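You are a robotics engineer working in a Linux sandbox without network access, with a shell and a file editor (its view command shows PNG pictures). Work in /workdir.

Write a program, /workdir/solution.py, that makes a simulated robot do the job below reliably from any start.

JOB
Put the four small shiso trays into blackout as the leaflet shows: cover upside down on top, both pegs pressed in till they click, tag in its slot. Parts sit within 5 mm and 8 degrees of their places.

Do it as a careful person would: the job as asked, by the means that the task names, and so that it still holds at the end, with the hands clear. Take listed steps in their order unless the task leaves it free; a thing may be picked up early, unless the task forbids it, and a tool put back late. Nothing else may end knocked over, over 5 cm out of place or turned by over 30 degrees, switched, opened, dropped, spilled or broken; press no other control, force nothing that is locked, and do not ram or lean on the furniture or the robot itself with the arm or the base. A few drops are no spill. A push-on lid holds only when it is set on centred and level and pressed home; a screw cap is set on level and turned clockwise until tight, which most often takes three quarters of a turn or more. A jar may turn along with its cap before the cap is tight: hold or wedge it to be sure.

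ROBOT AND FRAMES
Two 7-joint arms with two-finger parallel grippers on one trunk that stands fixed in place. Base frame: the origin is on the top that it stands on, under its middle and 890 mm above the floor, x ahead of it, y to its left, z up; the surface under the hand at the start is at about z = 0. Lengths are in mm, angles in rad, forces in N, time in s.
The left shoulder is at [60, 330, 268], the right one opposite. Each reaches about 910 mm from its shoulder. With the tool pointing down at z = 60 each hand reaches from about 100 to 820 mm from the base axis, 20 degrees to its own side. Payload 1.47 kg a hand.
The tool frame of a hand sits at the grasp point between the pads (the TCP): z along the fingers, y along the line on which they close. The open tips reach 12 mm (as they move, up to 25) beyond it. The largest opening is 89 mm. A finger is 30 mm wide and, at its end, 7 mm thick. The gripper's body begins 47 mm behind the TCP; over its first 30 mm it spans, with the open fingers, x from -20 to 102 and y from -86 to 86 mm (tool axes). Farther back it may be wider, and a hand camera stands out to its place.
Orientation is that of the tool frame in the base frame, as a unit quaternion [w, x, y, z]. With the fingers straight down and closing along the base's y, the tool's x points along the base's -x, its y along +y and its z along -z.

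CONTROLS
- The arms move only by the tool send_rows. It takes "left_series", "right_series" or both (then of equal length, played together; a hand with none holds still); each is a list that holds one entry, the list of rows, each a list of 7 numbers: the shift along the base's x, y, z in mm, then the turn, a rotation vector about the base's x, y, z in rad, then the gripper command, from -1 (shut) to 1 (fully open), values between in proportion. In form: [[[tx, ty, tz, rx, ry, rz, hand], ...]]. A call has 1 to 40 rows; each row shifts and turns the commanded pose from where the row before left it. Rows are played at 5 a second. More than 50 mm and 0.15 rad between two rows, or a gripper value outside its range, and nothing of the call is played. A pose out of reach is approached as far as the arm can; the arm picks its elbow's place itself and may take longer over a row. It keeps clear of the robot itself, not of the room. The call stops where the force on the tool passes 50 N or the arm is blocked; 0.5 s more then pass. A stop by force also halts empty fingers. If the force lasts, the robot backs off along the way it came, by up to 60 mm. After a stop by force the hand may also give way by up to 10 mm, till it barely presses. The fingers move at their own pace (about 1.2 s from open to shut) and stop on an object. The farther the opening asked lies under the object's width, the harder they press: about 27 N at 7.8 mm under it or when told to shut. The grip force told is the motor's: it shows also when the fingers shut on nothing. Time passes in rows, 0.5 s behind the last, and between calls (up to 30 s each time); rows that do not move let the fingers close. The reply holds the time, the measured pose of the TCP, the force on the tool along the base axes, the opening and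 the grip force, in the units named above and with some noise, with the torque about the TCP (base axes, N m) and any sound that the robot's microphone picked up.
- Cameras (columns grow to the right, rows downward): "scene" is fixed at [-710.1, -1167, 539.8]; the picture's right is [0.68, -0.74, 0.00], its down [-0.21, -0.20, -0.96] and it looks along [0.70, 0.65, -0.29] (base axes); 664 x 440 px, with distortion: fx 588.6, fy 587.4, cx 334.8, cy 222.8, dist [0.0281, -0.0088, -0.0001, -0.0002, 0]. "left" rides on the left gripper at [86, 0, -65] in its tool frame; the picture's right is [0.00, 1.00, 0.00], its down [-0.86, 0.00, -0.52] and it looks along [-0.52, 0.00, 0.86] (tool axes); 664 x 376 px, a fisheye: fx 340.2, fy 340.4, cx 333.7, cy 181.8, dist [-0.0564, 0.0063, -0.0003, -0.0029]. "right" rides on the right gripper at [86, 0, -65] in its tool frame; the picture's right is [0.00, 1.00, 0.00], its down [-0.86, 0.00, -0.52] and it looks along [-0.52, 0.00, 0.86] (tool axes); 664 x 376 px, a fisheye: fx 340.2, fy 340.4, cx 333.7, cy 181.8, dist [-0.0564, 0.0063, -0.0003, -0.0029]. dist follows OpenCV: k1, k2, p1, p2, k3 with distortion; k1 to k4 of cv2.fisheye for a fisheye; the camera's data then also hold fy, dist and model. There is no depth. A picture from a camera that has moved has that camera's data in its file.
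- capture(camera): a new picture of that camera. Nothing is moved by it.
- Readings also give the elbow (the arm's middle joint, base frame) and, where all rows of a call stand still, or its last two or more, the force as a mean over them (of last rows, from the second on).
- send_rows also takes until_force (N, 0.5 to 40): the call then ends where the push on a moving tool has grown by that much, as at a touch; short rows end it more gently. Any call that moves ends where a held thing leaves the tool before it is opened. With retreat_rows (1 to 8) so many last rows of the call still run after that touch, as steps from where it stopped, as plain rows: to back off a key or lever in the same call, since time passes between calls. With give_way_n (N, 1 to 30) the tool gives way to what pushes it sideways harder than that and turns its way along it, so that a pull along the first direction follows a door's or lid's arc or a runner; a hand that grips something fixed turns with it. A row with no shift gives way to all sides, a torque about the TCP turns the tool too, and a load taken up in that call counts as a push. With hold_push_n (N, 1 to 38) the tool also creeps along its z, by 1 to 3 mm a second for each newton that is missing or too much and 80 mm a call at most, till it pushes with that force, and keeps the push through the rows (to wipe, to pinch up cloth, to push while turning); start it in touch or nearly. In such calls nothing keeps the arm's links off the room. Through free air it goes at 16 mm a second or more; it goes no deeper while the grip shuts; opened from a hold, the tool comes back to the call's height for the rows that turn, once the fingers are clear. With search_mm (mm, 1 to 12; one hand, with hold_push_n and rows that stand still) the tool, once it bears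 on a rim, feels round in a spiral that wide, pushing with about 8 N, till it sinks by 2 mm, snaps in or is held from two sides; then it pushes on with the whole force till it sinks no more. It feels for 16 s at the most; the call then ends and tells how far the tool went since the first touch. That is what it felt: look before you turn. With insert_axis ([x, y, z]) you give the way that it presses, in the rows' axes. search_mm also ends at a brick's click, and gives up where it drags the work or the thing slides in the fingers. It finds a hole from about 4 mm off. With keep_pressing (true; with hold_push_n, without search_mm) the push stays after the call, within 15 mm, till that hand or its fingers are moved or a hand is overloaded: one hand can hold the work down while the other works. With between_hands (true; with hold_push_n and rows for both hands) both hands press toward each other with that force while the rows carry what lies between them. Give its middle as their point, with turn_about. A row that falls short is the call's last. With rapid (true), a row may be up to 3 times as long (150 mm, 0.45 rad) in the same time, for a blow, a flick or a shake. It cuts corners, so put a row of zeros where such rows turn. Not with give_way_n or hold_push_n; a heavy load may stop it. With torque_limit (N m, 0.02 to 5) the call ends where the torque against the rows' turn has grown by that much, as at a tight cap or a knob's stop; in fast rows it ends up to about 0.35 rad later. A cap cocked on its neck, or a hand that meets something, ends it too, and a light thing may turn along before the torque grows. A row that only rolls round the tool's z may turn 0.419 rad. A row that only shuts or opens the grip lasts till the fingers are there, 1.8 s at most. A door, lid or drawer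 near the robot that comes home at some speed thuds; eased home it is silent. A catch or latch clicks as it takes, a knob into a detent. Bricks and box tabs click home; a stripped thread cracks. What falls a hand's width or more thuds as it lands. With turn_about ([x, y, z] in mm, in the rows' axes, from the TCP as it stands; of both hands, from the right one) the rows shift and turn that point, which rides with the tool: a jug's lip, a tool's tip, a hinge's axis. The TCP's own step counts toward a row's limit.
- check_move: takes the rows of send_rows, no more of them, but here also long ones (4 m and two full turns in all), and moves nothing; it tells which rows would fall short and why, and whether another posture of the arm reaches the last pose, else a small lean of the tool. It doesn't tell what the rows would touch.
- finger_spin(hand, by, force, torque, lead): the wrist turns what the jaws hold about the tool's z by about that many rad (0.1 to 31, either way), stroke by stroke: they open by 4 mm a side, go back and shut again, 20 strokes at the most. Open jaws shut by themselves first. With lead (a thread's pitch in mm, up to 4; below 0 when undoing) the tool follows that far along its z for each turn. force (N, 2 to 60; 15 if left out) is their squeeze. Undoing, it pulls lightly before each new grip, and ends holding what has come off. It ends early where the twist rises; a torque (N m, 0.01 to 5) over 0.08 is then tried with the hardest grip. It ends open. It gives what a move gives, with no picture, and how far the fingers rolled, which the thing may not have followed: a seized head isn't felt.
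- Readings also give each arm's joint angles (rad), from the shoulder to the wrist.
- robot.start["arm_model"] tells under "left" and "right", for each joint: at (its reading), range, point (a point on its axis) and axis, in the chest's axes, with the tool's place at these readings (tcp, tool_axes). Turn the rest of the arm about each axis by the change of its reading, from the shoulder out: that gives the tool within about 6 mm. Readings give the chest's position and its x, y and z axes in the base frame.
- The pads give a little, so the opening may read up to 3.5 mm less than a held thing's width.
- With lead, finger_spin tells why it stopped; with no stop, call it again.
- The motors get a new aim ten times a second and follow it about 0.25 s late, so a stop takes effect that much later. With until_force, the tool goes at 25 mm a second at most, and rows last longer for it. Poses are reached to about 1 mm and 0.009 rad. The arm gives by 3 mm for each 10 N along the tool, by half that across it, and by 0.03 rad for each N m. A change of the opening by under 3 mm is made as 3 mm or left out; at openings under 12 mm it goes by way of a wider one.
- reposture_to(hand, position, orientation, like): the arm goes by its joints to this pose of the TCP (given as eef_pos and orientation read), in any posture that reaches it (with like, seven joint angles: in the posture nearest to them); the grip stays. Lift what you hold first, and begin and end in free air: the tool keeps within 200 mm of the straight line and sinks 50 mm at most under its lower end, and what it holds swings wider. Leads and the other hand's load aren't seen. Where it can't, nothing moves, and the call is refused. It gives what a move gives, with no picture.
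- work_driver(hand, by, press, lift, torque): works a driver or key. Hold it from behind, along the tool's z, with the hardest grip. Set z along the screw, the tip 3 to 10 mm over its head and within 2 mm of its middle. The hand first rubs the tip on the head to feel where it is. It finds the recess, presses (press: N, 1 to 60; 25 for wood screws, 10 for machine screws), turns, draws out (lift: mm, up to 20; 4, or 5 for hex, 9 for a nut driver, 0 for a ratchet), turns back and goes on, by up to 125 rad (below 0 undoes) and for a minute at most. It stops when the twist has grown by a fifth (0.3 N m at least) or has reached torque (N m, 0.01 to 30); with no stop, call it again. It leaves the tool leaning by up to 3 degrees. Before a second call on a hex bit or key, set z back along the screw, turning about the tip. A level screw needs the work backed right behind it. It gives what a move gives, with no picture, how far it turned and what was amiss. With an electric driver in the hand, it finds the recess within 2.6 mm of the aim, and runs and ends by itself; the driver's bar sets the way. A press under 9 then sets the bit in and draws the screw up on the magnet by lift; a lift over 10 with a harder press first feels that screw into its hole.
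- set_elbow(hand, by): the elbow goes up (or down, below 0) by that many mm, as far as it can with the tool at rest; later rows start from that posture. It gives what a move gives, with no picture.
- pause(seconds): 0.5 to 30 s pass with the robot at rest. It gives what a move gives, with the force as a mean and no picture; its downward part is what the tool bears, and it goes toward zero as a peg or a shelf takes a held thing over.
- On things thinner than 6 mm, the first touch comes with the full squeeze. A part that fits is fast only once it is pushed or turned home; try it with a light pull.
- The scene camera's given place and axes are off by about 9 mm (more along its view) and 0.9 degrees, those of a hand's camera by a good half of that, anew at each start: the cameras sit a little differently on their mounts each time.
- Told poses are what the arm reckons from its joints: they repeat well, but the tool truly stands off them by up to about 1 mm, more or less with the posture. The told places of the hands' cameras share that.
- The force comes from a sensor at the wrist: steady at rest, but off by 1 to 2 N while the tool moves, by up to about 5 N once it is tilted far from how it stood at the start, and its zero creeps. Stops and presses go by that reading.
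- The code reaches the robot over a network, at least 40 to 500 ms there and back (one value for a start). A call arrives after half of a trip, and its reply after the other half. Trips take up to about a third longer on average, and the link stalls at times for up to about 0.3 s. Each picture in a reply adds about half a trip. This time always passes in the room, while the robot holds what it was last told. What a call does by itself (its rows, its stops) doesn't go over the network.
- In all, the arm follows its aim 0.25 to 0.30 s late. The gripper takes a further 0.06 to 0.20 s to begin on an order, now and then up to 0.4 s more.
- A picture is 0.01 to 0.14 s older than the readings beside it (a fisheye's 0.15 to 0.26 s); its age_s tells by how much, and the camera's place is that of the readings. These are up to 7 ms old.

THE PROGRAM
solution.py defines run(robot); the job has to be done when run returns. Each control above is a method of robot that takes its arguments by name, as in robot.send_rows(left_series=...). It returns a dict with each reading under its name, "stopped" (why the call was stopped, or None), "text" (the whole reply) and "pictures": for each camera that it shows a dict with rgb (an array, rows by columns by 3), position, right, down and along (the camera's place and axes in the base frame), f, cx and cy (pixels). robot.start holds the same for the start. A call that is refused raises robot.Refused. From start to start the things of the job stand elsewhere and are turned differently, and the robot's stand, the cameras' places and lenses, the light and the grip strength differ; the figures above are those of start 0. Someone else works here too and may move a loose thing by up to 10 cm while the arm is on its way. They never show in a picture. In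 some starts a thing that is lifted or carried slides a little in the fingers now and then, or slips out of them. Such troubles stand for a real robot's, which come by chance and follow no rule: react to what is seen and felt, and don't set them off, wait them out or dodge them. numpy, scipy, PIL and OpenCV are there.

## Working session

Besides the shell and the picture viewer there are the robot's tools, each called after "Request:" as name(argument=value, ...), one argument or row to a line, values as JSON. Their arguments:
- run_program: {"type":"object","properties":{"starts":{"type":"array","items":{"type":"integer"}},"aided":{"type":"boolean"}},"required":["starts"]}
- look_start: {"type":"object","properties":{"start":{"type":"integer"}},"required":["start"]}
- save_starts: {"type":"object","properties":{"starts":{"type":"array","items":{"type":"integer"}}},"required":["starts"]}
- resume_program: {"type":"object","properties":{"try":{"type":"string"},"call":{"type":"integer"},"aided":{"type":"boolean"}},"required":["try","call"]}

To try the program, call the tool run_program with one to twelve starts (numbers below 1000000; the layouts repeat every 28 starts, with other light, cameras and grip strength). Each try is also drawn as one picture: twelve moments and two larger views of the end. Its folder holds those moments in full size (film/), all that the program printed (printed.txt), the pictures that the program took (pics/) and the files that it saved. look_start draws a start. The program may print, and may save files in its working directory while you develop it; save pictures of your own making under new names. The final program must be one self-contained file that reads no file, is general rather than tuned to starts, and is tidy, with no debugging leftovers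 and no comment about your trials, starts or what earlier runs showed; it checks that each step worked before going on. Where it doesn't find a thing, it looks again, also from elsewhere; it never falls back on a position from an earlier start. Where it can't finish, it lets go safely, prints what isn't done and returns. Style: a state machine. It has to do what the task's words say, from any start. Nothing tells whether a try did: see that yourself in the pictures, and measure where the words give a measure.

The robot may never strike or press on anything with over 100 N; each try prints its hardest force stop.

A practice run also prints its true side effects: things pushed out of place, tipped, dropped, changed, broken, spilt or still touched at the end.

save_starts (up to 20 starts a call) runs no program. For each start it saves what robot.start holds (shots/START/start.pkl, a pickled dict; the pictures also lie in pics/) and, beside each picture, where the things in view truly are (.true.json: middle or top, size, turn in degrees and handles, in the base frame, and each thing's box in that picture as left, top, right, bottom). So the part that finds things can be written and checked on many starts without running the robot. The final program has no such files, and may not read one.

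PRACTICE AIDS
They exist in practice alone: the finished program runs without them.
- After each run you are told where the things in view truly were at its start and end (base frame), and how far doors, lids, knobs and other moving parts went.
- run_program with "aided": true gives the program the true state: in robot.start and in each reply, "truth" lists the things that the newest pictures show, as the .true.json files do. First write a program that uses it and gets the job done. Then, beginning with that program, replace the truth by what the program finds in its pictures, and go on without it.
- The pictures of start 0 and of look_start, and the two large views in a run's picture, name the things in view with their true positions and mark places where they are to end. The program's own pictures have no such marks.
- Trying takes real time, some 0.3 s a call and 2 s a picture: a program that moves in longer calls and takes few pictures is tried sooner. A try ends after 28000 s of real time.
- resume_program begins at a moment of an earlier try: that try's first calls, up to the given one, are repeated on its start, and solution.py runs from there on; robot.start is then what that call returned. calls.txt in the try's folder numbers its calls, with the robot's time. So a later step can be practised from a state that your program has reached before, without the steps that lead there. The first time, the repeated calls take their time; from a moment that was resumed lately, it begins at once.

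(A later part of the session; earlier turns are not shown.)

```bash
cd /workdir && cat src/g_job.py
```

```text
# ---------------------------------------------------------------- the job

MOST_TRIES, MOST_TROUBLES = 9, 30
DRAG_REACH, DRAG_DEPTH = 60.0, 5.0
ROUND_HOPS = [Z * 0] + [heading(angle * DEG) * r for r, step in ((2.3, 60), (4.4, 40)) for angle in range(0, 360, step)]
SLOT_HOPS = [vec(x, y, 0) for y in (0, 2, -2, 4, -4) for x in (0, 1.3, -1.3, 2.6, -2.6)]
ALL_ROUND, ASLANT = range(0, 360, 45), (50, 40, 25)
# Views of the left hand, mirrored for the right one: x, y, azimuth of the camera.
OVERVIEW = [(330, 580, 180), (350, 420, 90), (330, 180, 180), (350, 0, -90)]


class Job:
    """The state machine: each state does one step, checks it and returns the next state."""

    def __init__(self, robot):
        self.link, self.scene = Link(robot), Scene(unseen=level([0, 0, 0], 0))
        self.planner, self.eyes = Planner(self.link, self.scene), Eyes(self.link, self.scene)
        self.tries, self.views = collections.Counter(), []
        self.done = set()   # the steps that were checked and found done
        self.lost = set()   # things that are not where the scene has them
        self.set_in = {}    # the pegs that wait to be pressed, with the end of the tray at which each stands
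        self.part = None    # the part that is being worked on
        self.plan = None    # the plan within whose path a hand is
        self.pairs = []     # the ways to take a small part and set it down
        self.grasp = None   # the tool's pose in the frame of the held part
        self.trail = []     # poses and postures that lead back to where the held part was taken

    def run(self):
        state, troubles = self.raise_hands, 0
        while state:
            try:
                state = state()
            except Trouble as trouble:
                print(f"{state.__name__}: {trouble}")
                troubles += 1
                if isinstance(trouble, Slipped) and self.trail:
                    self.note_drop()
                if state == self.give_up:
                    return
                state = self.give_up if troubles > MOST_TROUBLES else self.choose if isinstance(trouble, Moved) else self.recover

    # ------------------------------------------------------------ states

    def raise_hands(self):
        for arm in self.planner.arms:
            arm.move(at_height(arm.pose, max(arm.pose[0][2], 360)))
        return self.survey

    def survey(self):
        """Looks over the whole top with both hands, from other sides too if need be, and finds the large things."""
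        for attempt in range(3):
            self.views += self.overview(attempt)
            missing = self.eyes.survey(self.views)
            if not missing:
                break
        if set(missing) & {"board", *PARTS}:
            print("Not found:", ", ".join(missing))
            return self.give_up
        del self.scene["unseen"]
        self.scene["tag"] = self.scene.holder()
        return self.calibrate

    def calibrate(self):
        """Each hand sees the same thing from near by and from several sides, which shows how its camera sits."""
        for arm in self.planner.arms:
            distances = {name: np.linalg.norm((self.scene[name][0] - arm.chain.base)[:2]) for name in ("tray", *SEATS, "cover")}
            name = min(distances, key=lambda name: abs(distances[name] - 350) - 150 * (name == "tray"))
            for azimuth in (0, 120, 240):
                self.views += self.shoot([arm], self.scene[name][0], 240, range(azimuth, azimuth + 80, 25), (12, 25, 0))
        self.eyes.calibrate(self.views)
        self.lost |= set(self.eyes.discover(PEGS, self.views))
        self.done.add("survey")
        return self.choose

    def choose(self):
        """The first step of the leaflet that is not done; before that, what is missed has to be found."""
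        steps = [("survey", self.calibrate if "tag" in self.scene else self.survey)] + [(colour, self.seat_pot) for colour in SEATS]
        steps += [("pots", self.check_pots), ("cover", self.lay_cover)]
        steps += [(name, self.press_peg) for name in self.set_in] + [(name, self.place_peg) for name in PEGS]
        steps += [("tag", self.place_tag), ("all", self.check_all)]
        steps = [(name, self.find_again) for name in PARTS if name in self.lost] + [step for step in steps if step[0] not in self.done]
        if not steps:
            return self.finish
        self.part, state = steps[0]
        self.tries[steps[0]] += 1
        return state if self.tries[steps[0]] <= MOST_TRIES else self.give_up

    def find_again(self):
        """Seeks a missed part from above its last place and from two sides, then all over the top."""
        name, eyes, views = self.part, self.eyes, []
        place = at_height(self.scene.get(name, self.scene.rack(1)), BOARD_TOP)[0]
        for azimuths, slants in ((ALL_ROUND, (0, 13, 25)), (range(0, 180, 30), (25, 13)), (range(180, 360, 30), (25, 13))):
            views += self.shoot(self.planner.arms, place, 340, azimuths, slants)
            seen = eyes.search(name, views, place[:2], (260, 260))
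            if merit(seen) > GOOD:
                break
        else:
            seen = max(seen, eyes.search(name, views + self.overview(self.tries[name, self.find_again])), key=merit)
        if eyes.accept(name, seen):
            self.lost.discard(name)
        return self.choose

    def seat_pot(self):
        colour = self.part
        if self.scene.seated(colour):
            return self.judge(True)
        plan = self.enter(self.planner.pot(colour))
        arm, path = plan.arm, self.take(plan)
        self.carry(path[2], step=25)
        self.carry(*path[3:5])
        target = self.aim(plan, 5, "tray")
        self.carry(shifted(target, Z * 13), step=20, within=0.5)
        arm.feel(shifted(target, -Z * 3), 3, step=2)
        self.scene[colour] = compose(arm.pose, inverse(self.grasp))
        self.release()
        self.look(arm, "tray", colour)
        return self.judge(self.scene.seated(colour))

    def check_pots(self):
        self.examine("tray", *SEATS)
        self.done -= {colour for colour in SEATS if colour in self.lost or not self.scene.seated(colour)}
        return self.judge(self.done >= set(SEATS))

    def lay_cover(self):
        if self.scene.covered(DRAG_REACH):
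            return self.judge(True)
        lay_downs = self.planner.lay_downs()
        plans = self.planner.cover(lay_downs)
        if not plans and stands(self.scene["cover"]):
            return self.shift_cover
        plan = self.enter(plans)
        arm, path = plan.arm, self.take(plan)
        self.carry(*path[2:RAISED + 1], step=20, angle=0.08)
        self.carry(*path[RAISED + 1:TRIPPED], step=25, angle=0.1)
        lift = Z * self.gauge_hang(arm, path[TRIPPED])
        self.carry(shifted(path[TRIPPED], lift))
        self.trail = []
        arm.move(*(shifted(pose, lift) for pose in path[TRIPPED + 1:-2]), between(path[-3], path[-2], 0.75), step=15, angle=0.06)
        arm.feel(shifted(path[-2], -Z * 3), 4, step=2)
        self.scene["cover"] = compose(arm.pose, inverse(ear_grasp(plan.choice.arguments[5] - 90 * DEG, plan.choice.arguments[0])))
        self.release()
        self.examine("cover")
        self.examine("cover", "tray", slants=ASLANT)
        self.examine("cover", "tray")
        return self.judge(self.scene.covered(DRAG_REACH))

    def shift_cover(self):
        plan = self.enter(self.planner.cover_shift(self.planner.lay_downs()))
        arm, path = plan.arm, self.take(plan)
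        self.carry(*path[2:5], step=20, angle=0.08)
        self.carry(shifted(path[5], Z * 15), step=15)
        arm.feel(shifted(path[5], -Z * 3), 4, step=2)
        self.scene["cover"] = compose(path[5], inverse(self.grasp))
        self.release()
        self.examine("cover")
        return self.choose

    def place_peg(self):
        scene, loose = self.scene, [name for name in PEGS if name not in self.done]
        holes, racks = ([(name, functools.partial(place, end)) for name in loose for end in (1, -1) if scene.peg_in(place(end)) in (None, name)]
                        for place in (scene.hole, scene.rack))
        return self.stand_up(holes, self.peg_to_tray, racks, self.peg_to_rack)

    def place_tag(self):
        return self.stand_up([("tag", self.scene.slot)], self.insert_tag, [("tag", self.scene.holder)], self.insert_tag)

    def stand_up(self, goals, to_goal, rests, to_rest):
        """Chooses how a small part gets to its goal: straight, or by way of another spot on the board or of the place in which it is kept.

        Goals and rests are pairs (part, function that gives the pose); of standing parts, the one that is harder to place goes first."""
        scene, planner = self.scene, self.planner
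        direct = [(name, pairs) for name, goal in goals if (pairs := planner.upright(name, goal))]
        direct.sort(key=lambda way: -cost_of(way[1][0]) if stands(scene[way[0]]) else cost_of(way[1][0]))
        if not direct or not stands(scene[direct[0][0]]) and cost_of(direct[0][1][0]) > EASY:
            for places, ways, state in ((goals, planner.shift, self.shift_part), (rests, planner.upright, to_rest), (rests, planner.shift, self.shift_part)):
                for self.part, place in places:
                    self.pairs = [] if stands(scene[self.part]) else ways(self.part, place)
                    if self.pairs:
                        return state
        if not direct:
            raise Unreachable(f"no way to take {self.part}")
        self.part, self.pairs = direct[0]
        return to_goal

    def shift_part(self):
        place = self.fetch()
        self.carry(shifted(place.path[1], Z * 12), step=20)
        place.arm.feel(shifted(place.path[1], -Z * 4), 3, step=2)
        self.scene[self.part] = compose(place.path[1], inverse(self.grasp))
        self.release()
        self.look(place.arm, self.part)
        return self.choose

    def peg_to_rack(self):
        place = self.fetch()
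        self.seek(shifted(self.aim(place, 1, "board"), Z * (SHANK_LENGTH - PEG_PROUD)), SHANK_LENGTH - 2, ROUND_HOPS)
        self.release()
        self.look(place.arm, self.part)
        return self.choose

    def peg_to_tray(self):
        """Puts the peg's point into the cover's hole, draws that over the tray's hole and lets the peg in."""
        name, place = self.part, self.fetch()
        end = min((1, -1), key=lambda end: np.linalg.norm(self.scene.hole(end)[0] - place.path[1][0]))
        rim = shifted(self.aim(place, 1, "cover", "tray"), Z * (SHANK_LENGTH - EAR_THICK - PEG_PROUD))
        if not self.scene.covered(DRAG_REACH):
            self.done.discard("cover")
            raise Trouble("the cover is out of place")
        offset = self.scene.cover_hole(end) - self.scene.hole(end)[0]
        hop = self.seek(shifted(rim, offset + Z * EAR_THICK), DRAG_DEPTH, ROUND_HOPS)
        rim = shifted(rim, hop / 2)
        place.arm.move(shifted(rim, Z * (1.5 + max(0, offset[2]))), step=5)
        self.seek(rim, 5.5, ROUND_HOPS)
        self.set_in[name] = end
        self.release()
        self.look(place.arm, "cover", "tray", name)
        return self.choose

    def press_peg(self):
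        name, end = self.part, self.set_in.pop(self.part)
        if self.scene.peg_in(self.scene.hole(end)) != name or self.scene.misfit(end) > 7:
            return self.choose
        plan = self.enter(self.planner.press(name, end))
        arm, home = plan.arm, plan.path[1]
        arm.move(shifted(home, Z * 18), step=20, within=0.5)
        touched = arm.feel(shifted(home, -Z * 3), 3, step=1.5)
        proud = arm.pose[0][2] - home[0][2]
        if touched and (proud < 2.5 or proud < 11 and arm.press(30)):
            self.done.add(name)
            self.scene[name] = self.scene.hole(end)
        self.release()
        self.look(arm, "cover", "tray", name)
        return self.choose

    def insert_tag(self):
        """Lets the tag into the tray's slot, or into its holder on the way there."""
        place = self.fetch()
        arm, home = place.arm, self.aim(place, 1, "tray", "board")
        self.seek(shifted(home, Z * STEM_LENGTH), STEM_LENGTH + 1, [self.scene["tag"][1] @ hop for hop in SLOT_HOPS])
        if arm.pose[0][2] > home[0][2] + 2:
            arm.feel(at_height(arm.pose, home[0][2] - 1), 8, step=1.5)
        self.scene["tag"] = self.scene.resting("tag", self.scene["tag"])
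        self.release()
        self.look(arm, "tray", "tag")
        return self.judge(self.scene.tagged())

    def check_all(self):
        scene = self.scene
        self.examine("cover", "tray", *PEGS, slants=ASLANT)
        in_place = {scene.peg_in(scene.hole(1)), scene.peg_in(scene.hole(-1)), scene.tagged() and "tag"} - self.lost
        self.done -= {*PEGS, "tag"} - in_place
        return self.judge(scene.covered(5) and self.done >= {"tag", *PEGS})

    def recover(self):
        """Puts back what is held, draws the hand away and looks for the part again."""
        self.let_go()
        if "survey" in self.done and self.part not in self.lost:
            self.examine(self.part if self.part in self.scene else "tray")
        return self.choose

    def finish(self):
        for arm in self.planner.arms:
            self.park(arm)
        print("The blackout set is complete.")

    def give_up(self):
        print("Not done:", ", ".join(name for name in (*SEATS, "cover", *PEGS, "tag") if name not in self.done) or "the last check")
        self.let_go()

    # ------------------------------------------------------------ moves that the states share

    def judge(self, worked):
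        if worked and self.part not in self.lost:
            self.done.add(self.part)
        return self.choose

    def note_drop(self):
        """The part that left the fingers is to be sought under the hand."""
        pose = compose(self.plan.arm.pose, inverse(self.grasp))
        self.scene[self.part] = pose if kind(self.part) in SMALL else self.scene.resting(self.part, pose)
        self.lost.add(self.part)
        self.trail = []

    def park(self, arm):
        arm.reposture(PARKED, self.scene.obstacles())

    def enter(self, plans):
        """Parks the other arm and brings a hand to the beginning of the first plan that it can get to."""
        for plan in plans[:5]:
            arm = plan.arm
            try:
                if not self.trail:
                    self.plan = None
                    self.park(arm.other)
                    if abs(arm.asked - plan.opening) > 3:
                        arm.grip(plan.opening)
                arm.reposture(plan.entry, self.scene.obstacles(*([self.part] if self.trail else [])))
                arm.move(plan.path[0])
            except Unreachable as reason:
                print(reason)
                continue
            self.plan = plan
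            return plan
        raise Unreachable(f"no clear way for {self.part}")

    def shoot(self, arms, target, distance, azimuths, slants):
        """A list with a view of a point, or an empty one if no hand gets there."""
        plans = self.planner.view(arms, target, distance, azimuths, slants)
        return [self.eyes.picture(self.enter(plans).arm)] if plans else []

    def overview(self, attempt):
        """Views that cover the top, from other sides at each attempt."""
        return [view for arm, side in zip(self.planner.arms, (1, -1)) for x, y, azimuth in OVERVIEW
                for view in self.shoot([arm], vec(x, y * side, 0), 470, [azimuth * side + attempt * 70 + a for a in (0, 20, -20)], (0, 10))]

    def look(self, arm, *names):
        """Brings the scene up to date from where a hand is; tells whether all in view is about where it was."""
        before = dict(self.scene)
        missed = self.eyes.review(arm, names, self.part if self.trail else None)
        self.lost |= (missed & set(PARTS)) - ({"tray", *SEATS} if self.scene.covered(DRAG_REACH) else set())
        self.scene.update({colour: self.scene.seat(colour) for colour in SEATS if colour in self.done and colour not in names})
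        return not self.lost & set(names) and all(np.linalg.norm(self.scene[name][0] - before[name][0]) < 20 for name in before)

    def examine(self, *names, slants=(0, 13, 25)):
        """Looks at things from above the first of them."""
        self.look(self.enter(self.planner.view(self.planner.arms, self.scene[names[0]][0], 330, ALL_ROUND, slants)).arm, *names)

    def take(self, plan):
        """Looks at the part once more and grips it; returns the path as it then is."""
        arm = plan.arm
        if not self.look(arm, *["board"] * (self.part == "tag"), self.part):
            raise Moved("something is not where it was")
        path = plan.renewed()
        arm.move(path[0], shifted(path[1], Z * 25), within=0.5)
        if arm.feel(path[1], 5, step=5) and arm.miss(path[1]) > 3:
            raise Trouble(f"the fingers met something above {self.part}")
        if abs(arm.grip(0) - plan.opening + PLAY[kind(self.part)]) > 3.5 or arm.opening < 1.2:
            raise Trouble(f"the fingers missed {self.part}")
        self.grasp = compose(inverse(self.scene[self.part]), path[1])
        arm.load = placed(LOADS[kind(self.part)], inverse(self.grasp))
        self.trail = [path[1]]
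        return path

    def carry(self, *poses, **pace):
        self.plan.arm.move(*poses, **pace)
        self.trail += poses

    def fetch(self):
        """Takes a small part and brings it over its goal; returns the plan for setting it down."""
        pick = self.enter(list(dict.fromkeys(pick for pick, _ in self.pairs)))
        self.carry(self.take(pick)[2], step=15)
        self.trail.append(pick.arm.posture)
        place = self.enter([place for first, place in self.pairs if first is pick])
        self.trail.append(place.path[0])
        return place

    def watch(self, arm, *names):
        """Looks at how the held part lies in the hand, and at the named things."""
        self.scene[self.part] = compose(arm.pose, inverse(self.grasp))
        self.look(arm, *names)
        self.grasp = compose(inverse(self.scene[self.part]), arm.pose)

    def aim(self, plan, index, *names):
        """Looks at the held part and its goal; returns the pose of that index, corrected for how the part lies in the hand."""
        planned = self.grasp
        self.watch(plan.arm, *names)
        target = compose(compose(plan.choice()[index], inverse(planned)), self.grasp)
        if apart(target, plan.path[index]) > 30 or self.lost & set(names):
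            raise Trouble(f"{self.part} or its goal has moved")
        return target

    def seek(self, rim, depth, hops):
        """Lets the held part into a hole, `depth` below the pose in which its end is level with the rim.

        Where it bears on the rim it tries beside that; returns the hop that let it in."""
        arm = self.plan.arm
        if arm.pose[0][2] > rim[0][2] + 20:
            self.carry(shifted(rim, Z * 12), step=20)
            if arm.feel(shifted(rim, Z * 2), 3, step=3):
                rim = at_height(rim, arm.pose[0][2])
        for hop in hops:
            arm.move(shifted(rim, hop + Z * 1.5), within=0.6)
            if not arm.feel(shifted(rim, hop - Z * depth), 5, step=1.5) or arm.pose[0][2] < rim[0][2] - 2.5:
                self.scene[self.part] = compose(arm.pose, inverse(self.grasp))
                return hop
            arm.move(shifted(rim, hop + Z * 1.5))
        raise Trouble(f"{self.part} does not find its hole")

    def gauge_hang(self, arm, trip):
        """Touches the top with the hanging cover's lower ear; tells by how much the hand has to stay above its plan."""
        if not arm.feel(shifted(trip, -Z * 52), 3, step=5):
            raise Trouble("the cover does not reach the top")
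        gaps = arm.pose[0][2] - trip[0][2] + (self.scene["tray"][0][2] - TRIP_OVERLAP - vec(BOARD_TOP, 0)) - 1.2
        return float(np.clip(min(gaps, key=abs), -4, 4))

    def release(self):
        arm, self.trail = self.plan.arm, []
        arm.load = NO_LOAD
        arm.grip(self.plan.opening)
        arm.move(shifted(arm.pose, Z * READY), step=25)

    def let_go(self):
        """Takes a held part back the way it came, then opens the hand and lifts it."""
        if not self.plan:
            return
        arm = self.plan.arm
        while self.trail:
            station = self.trail.pop()
            if not self.trail:
                arm.feel(station, 4, step=5)
                self.scene[self.part] = compose(arm.pose, inverse(self.grasp))
            elif isinstance(station, np.ndarray):
                arm.reposture(station, self.scene.obstacles(self.part))
            else:
                arm.move(station, step=25, angle=0.1)
        self.release()
        self.plan = None


def run(robot):
    Job(robot).run()
```

```bash
cd /workdir && cat tools/trace.py tools/trace_eyes.py tools/exp_drop.py tools/vis.py tools/lg.sh tools/dev.py; cat /tmp/sub.py /tmp/two.sh; ls runs | tail -20; df -h /workdir | tail -1
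```

```text
import builtins
_log=open('log.txt','w')
def print(*a,**k):
    builtins.print(*a,file=_log,flush=True)
    if a and isinstance(a[0],str) and not a[0].startswith((' ','==')): builtins.print(' '.join(map(str,a))[:110])
def traced(job):
    link=job.link; oc=link.call; cpu=[time.process_time()]
    def call(name,**k):
        h=k.get('hand') or ('left' if 'left_series' in k else 'right'); arm=link.arms[h]; q0=arm.posture; t0=link.readings['t']+time.process_time()-cpu[0]
        try: return oc(name,**k)
        except Unreachable as e:
            print('      REFUSED',name,h,q0,k.get('like') and np.array(k['like']),e); name='pause'; raise
        finally:
            r=link.readings; cpu[0]=time.process_time()
            extra=[l.replace("the force on the tool changed by as much as was asked; the commanded pose now lies on the row's line, as far along as the tool got",'TOUCH') for l in r['text'].split('\n') if not l.startswith(('left_','right_','t:','chest','left joints','right joints','stops so far'))]
            if name=='reposture_to': print('      GLIDE',h,round(r['t']-t0,2),round(np.abs(arm.posture-q0).max(),2),round(np.abs(arm.posture-k['like']).max(),2),q0.round(2).tolist(),arm.posture.round(2).tolist())
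            if name!='pause' and (extra or 'until_force' in k or name=='send_rows' and np.abs(arm.force).max()>5):
                print('     ',name,h,k.get('until_force',''),r['t'],r[h+'_eef_pos'],'F',r[h+'_wrist_force'],'w',r[h+'_gripper_width'],extra)
    link.call=call
    for nm in ('survey','calibrate','seat_pot','check_pots','lay_cover','shift_cover','place_peg','shift_part','place_tag','peg_to_rack','peg_to_tray','press_peg','insert_tag','check_all','recover','seek','gauge_hang','find_again','shift_tag'):
        def wrap_(f,nm=nm):
            def g(*a,**k):
                print('==',nm,job.part,link.readings['t'],*([a[0][0]] if nm in('seek',) else []))
                r=f(*a,**k)
                if nm=='gauge_hang': print('    hang',r)
                return r
            g.__name__=nm; return g
        if hasattr(job,nm): setattr(job,nm,wrap_(getattr(job,nm)))
    oe=job.enter
    def enter(plans):
        p=oe(plans); print('   plan',p.arm.side,round(p.cost,1),'tilt',round(np.arccos(min(1,-p.path[min(1,len(p.path)-1)][1][2,2]))/DEG),'args',[np.round(np.array(a,float),2).tolist() for a in getattr(p.choice,'arguments',())][:8]); return p
    job.enter=enter
    return job
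def run(robot):
    traced(Job(robot)).run()

TRUE_NAME={'tray':'watering','cover':'cover','tag':'crop tag','board':'board','pot':'shiso','peg':'rim peg','leaflet':'leaflet','bottle':'bottle'}
_caps=[0]; _ctx={}
_op=Eyes.picture
def _picture(s,arm):
    s.link.rest(); r=s.link.robot.capture(camera=arm.side); _caps[0]+=1
    pickle.dump(dict(pictures=r['pictures'],truth=r.get('truth'),state={k:v for k,v in s.link.readings.items() if k not in('truth','pictures')},names=_ctx.get('names',()),held=_ctx.get('held'),prior=dict(s.scene),asked=arm.asked,mounts=dict(s.mounts)),open(f'cap_{_caps[0]:03d}.pkl','wb'))
    _ctx['truth']=r.get('truth')
    return View(r['pictures'][arm.side],arm,s.mounts)
Eyes.picture=_picture
def _desc(s,n):
    p=s.scene[n]; out=f'{n} {p[0].round(1).tolist()} yaw {yaw_of(p)/DEG:.0f} tilt {np.arccos(np.clip(p[1][2,2],-1,1))/DEG:.0f}'
    k=kind(n); c=[t for t in _ctx.get('truth') or [] if TRUE_NAME.get(k,'?') in t['name'] and 'trigger' not in t['name']]
    if c and k not in('leaflet','bottle','board'):
        mid=p[0]+p[1]@{'tray':vec(9,0,-20)}.get(k,Z*{'pot':31.5,'tag':25,'cover':-20}.get(k,0))
        t=min(c,key=lambda t:np.linalg.norm(t['centre']-mid)); out+=f' ERR {(mid-t["centre"]).round(1).tolist()} ttilt {t["tilt"]}'
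    return out
_or=Eyes.review
def _review(s,arm,names,held):
    _ctx.update(names=names,held=held); _ctx['in']=1; before=dict(s.scene); t=time.process_time()
    missed=_or(s,arm,names,held); _ctx.update(names=(),held=None); _ctx['in']=0
    for n in s.scene:
        d=np.linalg.norm(s.scene[n][0]-before[n][0])
        if n in names or n==held or d>4 or n in missed: print(f'   see {_caps[0]}','MISSED'*(n in missed),_desc(s,n),f'moved {d:.1f}')
    if time.process_time()-t>3: print('   slow',round(time.process_time()-t,1))
    return missed
Eyes.review=_review
_oa=Eyes.accept
def _accept(s,name,seen):
    ok=_oa(s,name,seen)
    if not _ctx.get('in'): print(f'   found {_caps[0]}',ok,round(merit(seen),2),seen.count,_desc(s,name) if ok else name)
    return ok
Eyes.accept=_accept

def drop(job,name,rng):
    sc=job.scene
    for _ in range(20):
        a=sc.holder()[0] if name=='tag' else sc.rack(1)[0]; b=sc.slot()[0] if name=='tag' else sc.hole(rng.choice([1,-1]))[0]
        p=a+(b-a)*rng.uniform(0,1)+rng.normal(0,30,3)+X*30; p[2]=rng.uniform(105,150)
        goal=(p,turn(Z*rng.uniform(0,6.28))@turn(rng.normal(0,.02,3)))
        job.part=name; job.pairs=job.planner.upright(name,lambda:goal)
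        if job.pairs: break
    else: return False
    place=job.fetch(); job.carry(place.path[1]); place.arm.grip(14); place.arm.load=NO_LOAD; job.trail=[]
    sc[name]=goal; job.lost.add(name); job.done-={name,'all'}; job.tries.clear(); job.link.rest(1)
    r=job.link.robot.capture(camera='scene')
    print('DROP',name,p.round().tolist(),[(t['centre'],t['yaw'],t['tilt']) for t in r.get('truth',[]) if ('crop tag' if name=='tag' else 'rim peg') in t['name']])
    return True
def run(robot):
    globals().update(MOST_TRIES=5)
    job=traced(Job(robot)); job.run(); rng=np.random.default_rng(int(abs(job.scene['tray'][0][1])*100))
    job.raise_hands=job.choose
    for i in range(5):
        if 'tag' not in job.done: break
        try:
            if not drop(job,'tag',rng): break
        except Trouble as e:
            print('drop failed',e); job.lost.add('tag'); job.done-={'tag','all'}; job.trail=[]
        job.run()
"""offline vision helpers"""
import os; os.environ['OMP_NUM_THREADS']='1'
exec(open('/workdir/tools/off.py').read())
from PIL import Image, ImageDraw
_mock={}
def load(run,n):
    c=pickle.load(open(f'/workdir/runs/{run}/cap_{n:03d}.pkl','rb'))
    k=int(run.split('start')[1])%28
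    link=Link(_mock.setdefault(k,Mock(k))); link.readings=c['state']
    side,p=list(c['pictures'].items())[0]; arm=link.arms[side]; arm.asked=c['asked']
    return c,p,arm
def fresh(): return {s:level([0,0,0],0) for s in SIDES}
def truth_scene(run):
    return true_scene(type('L',(),dict(readings=Mock(int(run.split('start')[1])%28).start)))
def overlay(view,scene,names,scale=2,reach=3,mask=True,text=''):
    img=view.rgb.copy()
    if mask: img=img*(0.75+0.25*view.clear[...,None])+(1-view.clear[...,None])*vec(0.0,0.12,0.2)
    im=Image.fromarray((img*255).clip(0,255).astype(np.uint8)).resize((int(664*scale),int(376*scale)),Image.BICUBIC); d=ImageDraw.Draw(im)
    for n in names:
        if n not in scene or n not in SHAPES: continue
        e=view.edges(scene,n,reach)
        if not len(e.points): continue
        for p,o,s in zip((view.project(e.points)+.5)*scale,e.offsets,e.strengths):
            d.rectangle([p[0]-.6,p[1]-.6,p[0]+.6,p[1]+.6],fill=(0,255,255) if s>.5 and abs(o)<1.2 else (255,0,0) if s>.5 else (120,0,255))
    im=im.rotate(180); ImageDraw.Draw(im).text((3,3),text,fill=(255,255,0)); return im
def montage(ims,cols,out):
    w=max(i.width for i in ims);h=max(i.height for i in ims)
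    W=Image.new('RGB',(w*cols,h*((len(ims)+cols-1)//cols)))
    for i,im in enumerate(ims): W.paste(im,(w*(i%cols),h*(i//cols)))
    W.save(out)
RUNS=[f'033_start{k}' for k in range(6)]+[f'036_start{k}' for k in (6,7,9,10,12,14,15)]
def zoom(view,scene,name,half=45,scale=4,draw=True,text=''):
    c=view.project(scene[name][0]+scene[name][1][:,2]*(25 if name=='tag' else 0))
    x0,y0=int(c[0]-half),int(c[1]-half)
    im=Image.fromarray((view.rgb*255).astype(np.uint8)).crop((x0,y0,x0+2*half,y0+2*half)).resize((2*half*scale,)*2,Image.BICUBIC); d=ImageDraw.Draw(im)
    if draw:
        e=view.edges(scene,name,3)
        if len(e.points):
          for p,o,s in zip((view.project(e.points)+.5-[x0,y0])*scale,e.offsets,e.strengths):
            d.rectangle([p[0]-.6,p[1]-.6,p[0]+.6,p[1]+.6],fill=(0,255,255) if s>.5 and abs(o)<1.2 else (255,0,0) if s>.5 else (120,0,255))
    im=im.rotate(180); ImageDraw.Draw(im).text((3,3),text,fill=(255,255,0)); return im
def replay(run,n):
    """cap of a vision run: (cap, view, eyes with the scene before the look)"""
    c,p,arm=load(run,n); e=Eyes(arm.link,Scene(c['prior'])); e.mounts=c['mounts']
    return c,View(p,arm,e.mounts),e,arm
#!/bin/bash
# lg.sh run pattern before after
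grep -v GLIDE /workdir/runs/$1/log.txt | sed "s/\['stopped in row/[/; s/send_rows//" | cut -c1-${5:-150} | grep -m1 -B${3:-8} -A${4:-8} -E "$2"


# ---- dev helpers
import pickle, time
np.set_printoptions(suppress=True,precision=2,linewidth=200)
def truth(link,name):
    return [t for t in link.readings['truth'] if name in t['name'] and 'trigger' not in t['name']]
def tshow(link,*names):
    for n in names:
        for a in truth(link,n): print('   TRUE',a['name'],a['centre'],a['yaw'],a['tilt'],a['foot_top_z'])
def show(arm,tag=''):
    r=arm.link.readings;h=arm.side
    snd=[l for l in r['text'].split('\n') if 'sound' in l or 'click' in l or 'thud' in l]
    print(tag,h,r['t'],r[h+'_eef_pos'],r['stopped'],'F',r[h+'_wrist_force'],'M',r[h+'_moment'],'w',r[h+'_gripper_width'],r[h+'_finger_force'],'q',np.round(r[h+'_joint angles'],2).tolist(),snd)
_n=[0]
def snap(link,cam,name=None):
    link.call('pause',seconds=.5)
    r=link.robot.capture(camera=cam); r['state']=link.readings; _n[0]+=1
    pickle.dump(r,open(f'cap_{name or _n[0]}.pkl','wb'))
    if 'truth' in r: link.readings=dict(link.readings,truth=r['truth'])
    return r
def true_pose(t,flipped=False):
    n,c,y=t['name'],np.array(t['centre'],float),t['yaw']*DEG
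    if 'watering' in n: return level(c-heading(y-90*DEG)*9+Z*20,y-90*DEG)
    if 'cover' in n: return compose(level(c-Z*20,y-90*DEG),TURNED_OVER) if t['tilt']>90 or flipped else level(c+Z*20,y-90*DEG)
    if 'shiso' in n: return level([c[0],c[1],c[2]-31.5],y)
    if 'tag' in n: return level(c-Z*25,y-90*DEG)
    if 'board' in n: return level([c[0],c[1],8],y+90*DEG)
    if 'leaflet' in n: return level((c-heading(y+90*DEG)*97)*[1,1,0],y+90*DEG)
    if 'bottle' in n: return level(c*[1,1,0],0)
    if 'peg' in n:
        if t['tilt']<30: return level(c,y)
        a=heading(y+90*DEG); return c,np.column_stack([Z,np.cross(a,Z),a])
def true_scene(link):
    s=Scene(); T=lambda n:truth(link,n)
    for k,n in (('tray','watering'),('cover','cover'),('tag','crop tag'),('board','board')): s[k]=true_pose(T(n)[0])
    s.update(zip(PEGS,[true_pose(t) for t in T('rim peg')]))
    s.update(zip(('pink','purple','orange','blue'),sorted([true_pose(t) for t in T('shiso')],key=lambda p:(p[0][0]>380,p[0][1]))))
    s['leaflet']=true_pose(T('leaflet')[0]); s['bottle']=true_pose(T('bottle')[0])
    return s
def sub(f,a,b,n=1):
    f='/workdir/src/'+f if '/' not in f else f
    s=open(f).read(); assert s.count(a)>=1,(f,a); open(f,'w').write(s.replace(a,b) if n==0 else s.replace(a,b,n))
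def cut(f,a,b,new):
    """replace from start of a up to start of b"""
    f='/workdir/src/'+f if '/' not in f else f
    s=open(f).read(); i=s.index(a); j=s.index(b,i) if b else len(s); open(f,'w').write(s[:i]+new+s[j:])
#!/bin/bash
python3 $1 0 > /tmp/o0.txt 2>&1 &
python3 $1 1 > /tmp/o1.txt 2>&1
wait; cat /tmp/o0.txt /tmp/o1.txt
036_start14
036_start15
036_start6
036_start7
036_start9
037_start1
037_start2
038_start28
038_start30
038_start31
038_start32
038_start33
038_start34
039_start35
039_start36
039_start37
040_start36
040_start37
040_start38
040_start39
/dev/vda        252G  4.3G   77G   6% /
```

```bash
cd /workdir && grep -v GLIDE runs/040_start36/log.txt | sed "s/\['stopped in row/[/; s/send_rows//" | cut -c1-200 | awk '/== lay_cover/{f=1} f' | head -150
```

```text
== lay_cover cover 323.6
== shift_cover cover 323.6
   plan right 1.7 tilt 0 args [29.0, 3.14, 0.0, 1.0, 170.0]
   see 28  cover [318.1, -603.9, 48.0] yaw 15 tilt 0 ERR [0.1, -0.9, 0.0] ttilt 0 moved 0.0
       right 5 349.2 [352.1, -736.8, 59.3] F [-0.1, 0.0, -0.6] w 40.0 []
       right 4 363.9 [221.1, -707.1, 59.5] F [-0.1, 0.0, 0.9] w 25.5 [ 9 (right hand): TOUCH']
   plan right 0.2 tilt 25 args [4.71, 0.0]
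   see 29  cover [348.5, -653.8, 48.0] yaw -67 tilt 0 ERR [-0.5, 0.2, 0.0] ttilt 0 moved 0.7
== lay_cover cover 376.9
   plan right 1.6 tilt 55 args [1.0, 0.52, 3.14, 0.96, -1.0, 0.0, 0.0, 0.0]
   see 30  cover [348.5, -653.8, 48.0] yaw -67 tilt 0 ERR [-0.5, 0.2, 0.0] ttilt 0 moved 0.0
       right 5 396.4 [214.9, -710.0, 60.4] F [-1.4, 0.2, -1.1] w 40.0 []
== gauge_hang cover 412.0
       right 3 414.4 [334.0, -338.8, 301.1] F [-0.8, -0.7, 1.6] w 26.0 [ 9 (right hand): TOUCH']
    hang 0.7874733071810696
       right 4 425.0 [333.0, -74.4, 72.0] F [0.2, 0.1, 0.7] w 26.0 [ 6 (right hand): TOUCH']
   plan right 0.2 tilt 25 args [4.71, 0.0]
   see 31  cover [343.4, -214.8, 48.0] yaw -174 tilt 180 ERR [-0.6, -0.8, 0.0] ttilt 180 moved 12.4
   plan right 0.3 tilt 25 args [5.5, 0.87]
   see 32  tray [333.3, -214.8, 48.0] yaw 180 tilt 0 ERR [0.3, -0.8, -0.0] ttilt 0 moved 0.5
   see 32  cover [343.3, -214.8, 48.0] yaw -173 tilt 180 ERR [-0.7, -0.8, 0.0] ttilt 180 moved 0.1
   plan left 0.3 tilt 25 args [4.71, 0.0]
   see 33  tray [333.1, -214.7, 48.0] yaw -180 tilt 0 ERR [0.1, -0.7, -0.0] ttilt 0 moved 0.2
   see 33  cover [343.8, -214.8, 48.0] yaw -174 tilt 180 ERR [-0.2, -0.8, 0.0] ttilt 180 moved 0.5
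== place_peg peg 1 461.4
== shift_part peg 1 461.4
   plan right 0.9 tilt 25 args [0.0, 0.0]
   see 34  peg 1 [190.6, -12.5, 17.0] yaw 128 tilt 90 ERR [-0.4, -0.5, 0.0] ttilt 90 moved 0.5
       right 5 486.4 [192.1, -15.4, 39.4] F [0.5, 0.4, -1.7] w 43.7 []
      reposture_to right  493.4 [346.7, -243.0, 149.9] F [0.0, 0.3, -1.3] w 0.0 ['stopped (right hand): the held thing left the tool; the commanded pose is now the measured one']
shift_part: stopped (right hand): the held thing left the tool; the commanded pose is now the measured one
== recover peg 1 493.4
== find_again peg 1 497.1
   plan right 0.1 tilt 25 args [1.57, 0.0]
   plan right 0.1 tilt 0 args [2.62, 0.44]
   plan right 0.4 tilt 0 args [5.76, 0.44]
   plan left 0.4 tilt 25 args [4.71, 0.0]
   plan left 0.7 tilt 25 args [2.79, 0.0]
   plan left 0.6 tilt 25 args [4.71, 0.0]
   plan left 0.3 tilt 25 args [-0.7, 0.0]
   plan right 0.4 tilt 25 args [-1.57, 0.0]
   plan right 0.6 tilt 25 args [-0.7, 0.0]
   plan right 0.3 tilt 25 args [-1.57, 0.0]
   plan right 0.6 tilt 25 args [2.44, 0.0]
   found 45 True 0.6 264 peg 1 [354.3, -245.4, 106.0] yaw -37 tilt 180 ERR [0.3, -0.4, 0.0] ttilt 180
== place_peg peg 1 609.0
== shift_part peg 2 609.0
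   plan right 1.4 tilt 25 args [4.0, 0.0]
   see 46  peg 2 [207.4, 42.0, 17.0] yaw 90 tilt 90 ERR [-0.6, -0.0, 0.0] ttilt 90 moved 0.5
       right 5 638.0 [206.2, 41.8, 39.3] F [-0.8, 0.0, 0.4] w 43.9 []
      reposture_to right  651.2 [274.1, -412.4, 106.6] F [0.3, 0.5, -1.8] w 0.0 ['stopped (right hand): the held thing left the tool; the commanded pose is now the measured one']
shift_part: stopped (right hand): the held thing left the tool; the commanded pose is now the measured one
== recover peg 2 651.2
== find_again peg 2 654.9
   plan right 0.1 tilt 25 args [1.57, 0.0]
   found 47 True 0.82 42 peg 2 [332.4, -416.8, 17.0] yaw -17 tilt 90 ERR [0.4, -0.8, -0.0] ttilt 90
== place_peg peg 1 661.7
== shift_part peg 2 661.7
   plan right 1.1 tilt 25 args [0.0, 0.0]
   see 48  peg 2 [332.5, -415.8, 17.0] yaw -173 tilt 90 ERR [0.5, 0.2, 0.0] ttilt 90 moved 1.0
       right 5 684.7 [333.8, -412.4, 39.6] F [-0.1, -0.5, 0.9] w 43.9 []
   plan right 0.9 tilt 25 args [0.0, 0.0]
       right 3 701.6 [268.1, -418.1, 39.4] F [0.6, 0.4, -1.1] w 35.9 [ 9 (right hand): TOUCH']
   see 49  peg 2 [267.3, -415.2, 17.0] yaw 75 tilt 90 ERR [-0.7, -1.2, 0.0] ttilt 90 moved 1.0
== place_peg peg 1 706.3
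== peg_to_tray peg 2 706.3
   plan right 1.7 tilt 58 args [1.0, 0.0]
   see 50  peg 2 [267.9, -414.7, 17.0] yaw 169 tilt 90 ERR [-0.1, -0.7, 0.0] ttilt 90 moved 0.7
       right 5 727.6 [292.0, -413.8, 35.8] F [0.1, 0.2, -2.2] w 26.0 []
   plan right 0.5 tilt 32 args [1.0, 0.0]
   see 51  tray [332.7, -214.4, 48.0] yaw -180 tilt 0 ERR [-0.3, -0.4, -0.0] ttilt 0 moved 0.5
   see 51  cover [344.4, -213.3, 48.0] yaw -174 tilt 180 ERR [0.4, 0.7, 0.0] ttilt 180 moved 1.7
   see 51  peg 2 [333.8, -347.8, 126.0] yaw -90 tilt 3 ERR [-0.2, 0.2, -1.0] ttilt 1 moved 1.1
== seek peg 2 740.1 [ 358.49 -367.38   95.71]
       right 3 744.7 [358.5, -367.2, 97.2] F [0.7, 1.0, -2.6] w 17.7 []
       right 5 749.3 [358.7, -367.7, 91.2] F [0.3, 0.3, -2.3] w 17.7 []
== seek peg 2 751.6 [ 333.02 -369.23   89.73]
       right 5 755.4 [333.0, -368.7, 90.6] F [-0.2, 0.2, -2.4] w 17.7 [ 2 (right hand): TOUCH']
       right 5 760.9 [334.2, -369.1, 88.5] F [-0.4, 0.9, -0.6] w 17.7 [ 4 (right hand): TOUCH']
       right 5 765.4 [334.1, -367.7, 88.5] F [-0.1, 0.6, -1.8] w 17.7 [ 6 (right hand): TOUCH']
       right 5 771.3 [332.5, -367.3, 84.6] F [2.0, -0.6, -1.2] w 17.7 []
   see 52  tray [332.5, -214.4, 48.0] yaw 180 tilt 0 ERR [0.5, -0.4, -0.0] ttilt 0 moved 0.2
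   see 52  cover [330.5, -215.5, 45.3] yaw 90 tilt 178 ERR [0.4, -0.8, -2.7] ttilt 180 moved 14.3
   see 52  peg 2 [331.9, -352.5, 64.1] yaw -90 tilt 1 ERR [-0.1, -4.5, 2.1] ttilt 2 moved 6.9
== press_peg peg 2 775.9
== place_peg peg 1 775.9
== peg_to_tray peg 2 775.9
   plan right 0.7 tilt 1 args [0.0, 3.14]
   see 53  peg 2 [331.6, -352.0, 67.6] yaw -90 tilt 1 ERR [-0.4, -4.0, 5.6] ttilt 2 moved 3.6
       right 5 790.4 [332.4, -351.7, 95.7] F [0.0, 0.0, -0.3] w 26.0 []
   plan right 0.4 tilt 0 args [0.0, 0.0]
   see 54  tray [332.5, -214.4, 48.0] yaw 180 tilt 0 ERR [0.5, -0.4, -0.0] ttilt 0 moved 0.0
   see 54  cover [329.6, -214.1, 48.0] yaw 91 tilt 180 ERR [-0.4, -0.1, 0.0] ttilt 180 moved 3.1
   see 54  peg 2 [334.0, -80.3, 123.7] yaw -90 tilt 1 ERR [0.0, -3.3, 3.7] ttilt 1 moved 3.2
peg_to_tray: the cover is out of place
== recover peg 2 799.8
       right 4 811.2 [332.1, -352.0, 101.8] F [0.0, 0.3, 0.0] w 17.7 [ 14 (right hand): TOUCH']
   plan right 0.3 tilt 25 args [4.71, 0.0]
   see 55  peg 2 [331.8, -348.4, 63.9] yaw -0 tilt 0 ERR [-0.2, -0.4, -4.1] ttilt 0 moved 7.8
== lay_cover cover 822.6
   plan right 1.9 tilt 0 args [1.0, 0.09, 0.0, 0.0, 1.0, 0.0, 0.0, 0.0]
   see 56  cover [345.8, -262.8, 48.0] yaw 1 tilt 180 ERR [15.8, -48.8, 0.0] ttilt 180 moved 51.2
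lay_cover: something is not where it was
== lay_cover cover 840.1
Not done: peg 1, peg 2, tag
```

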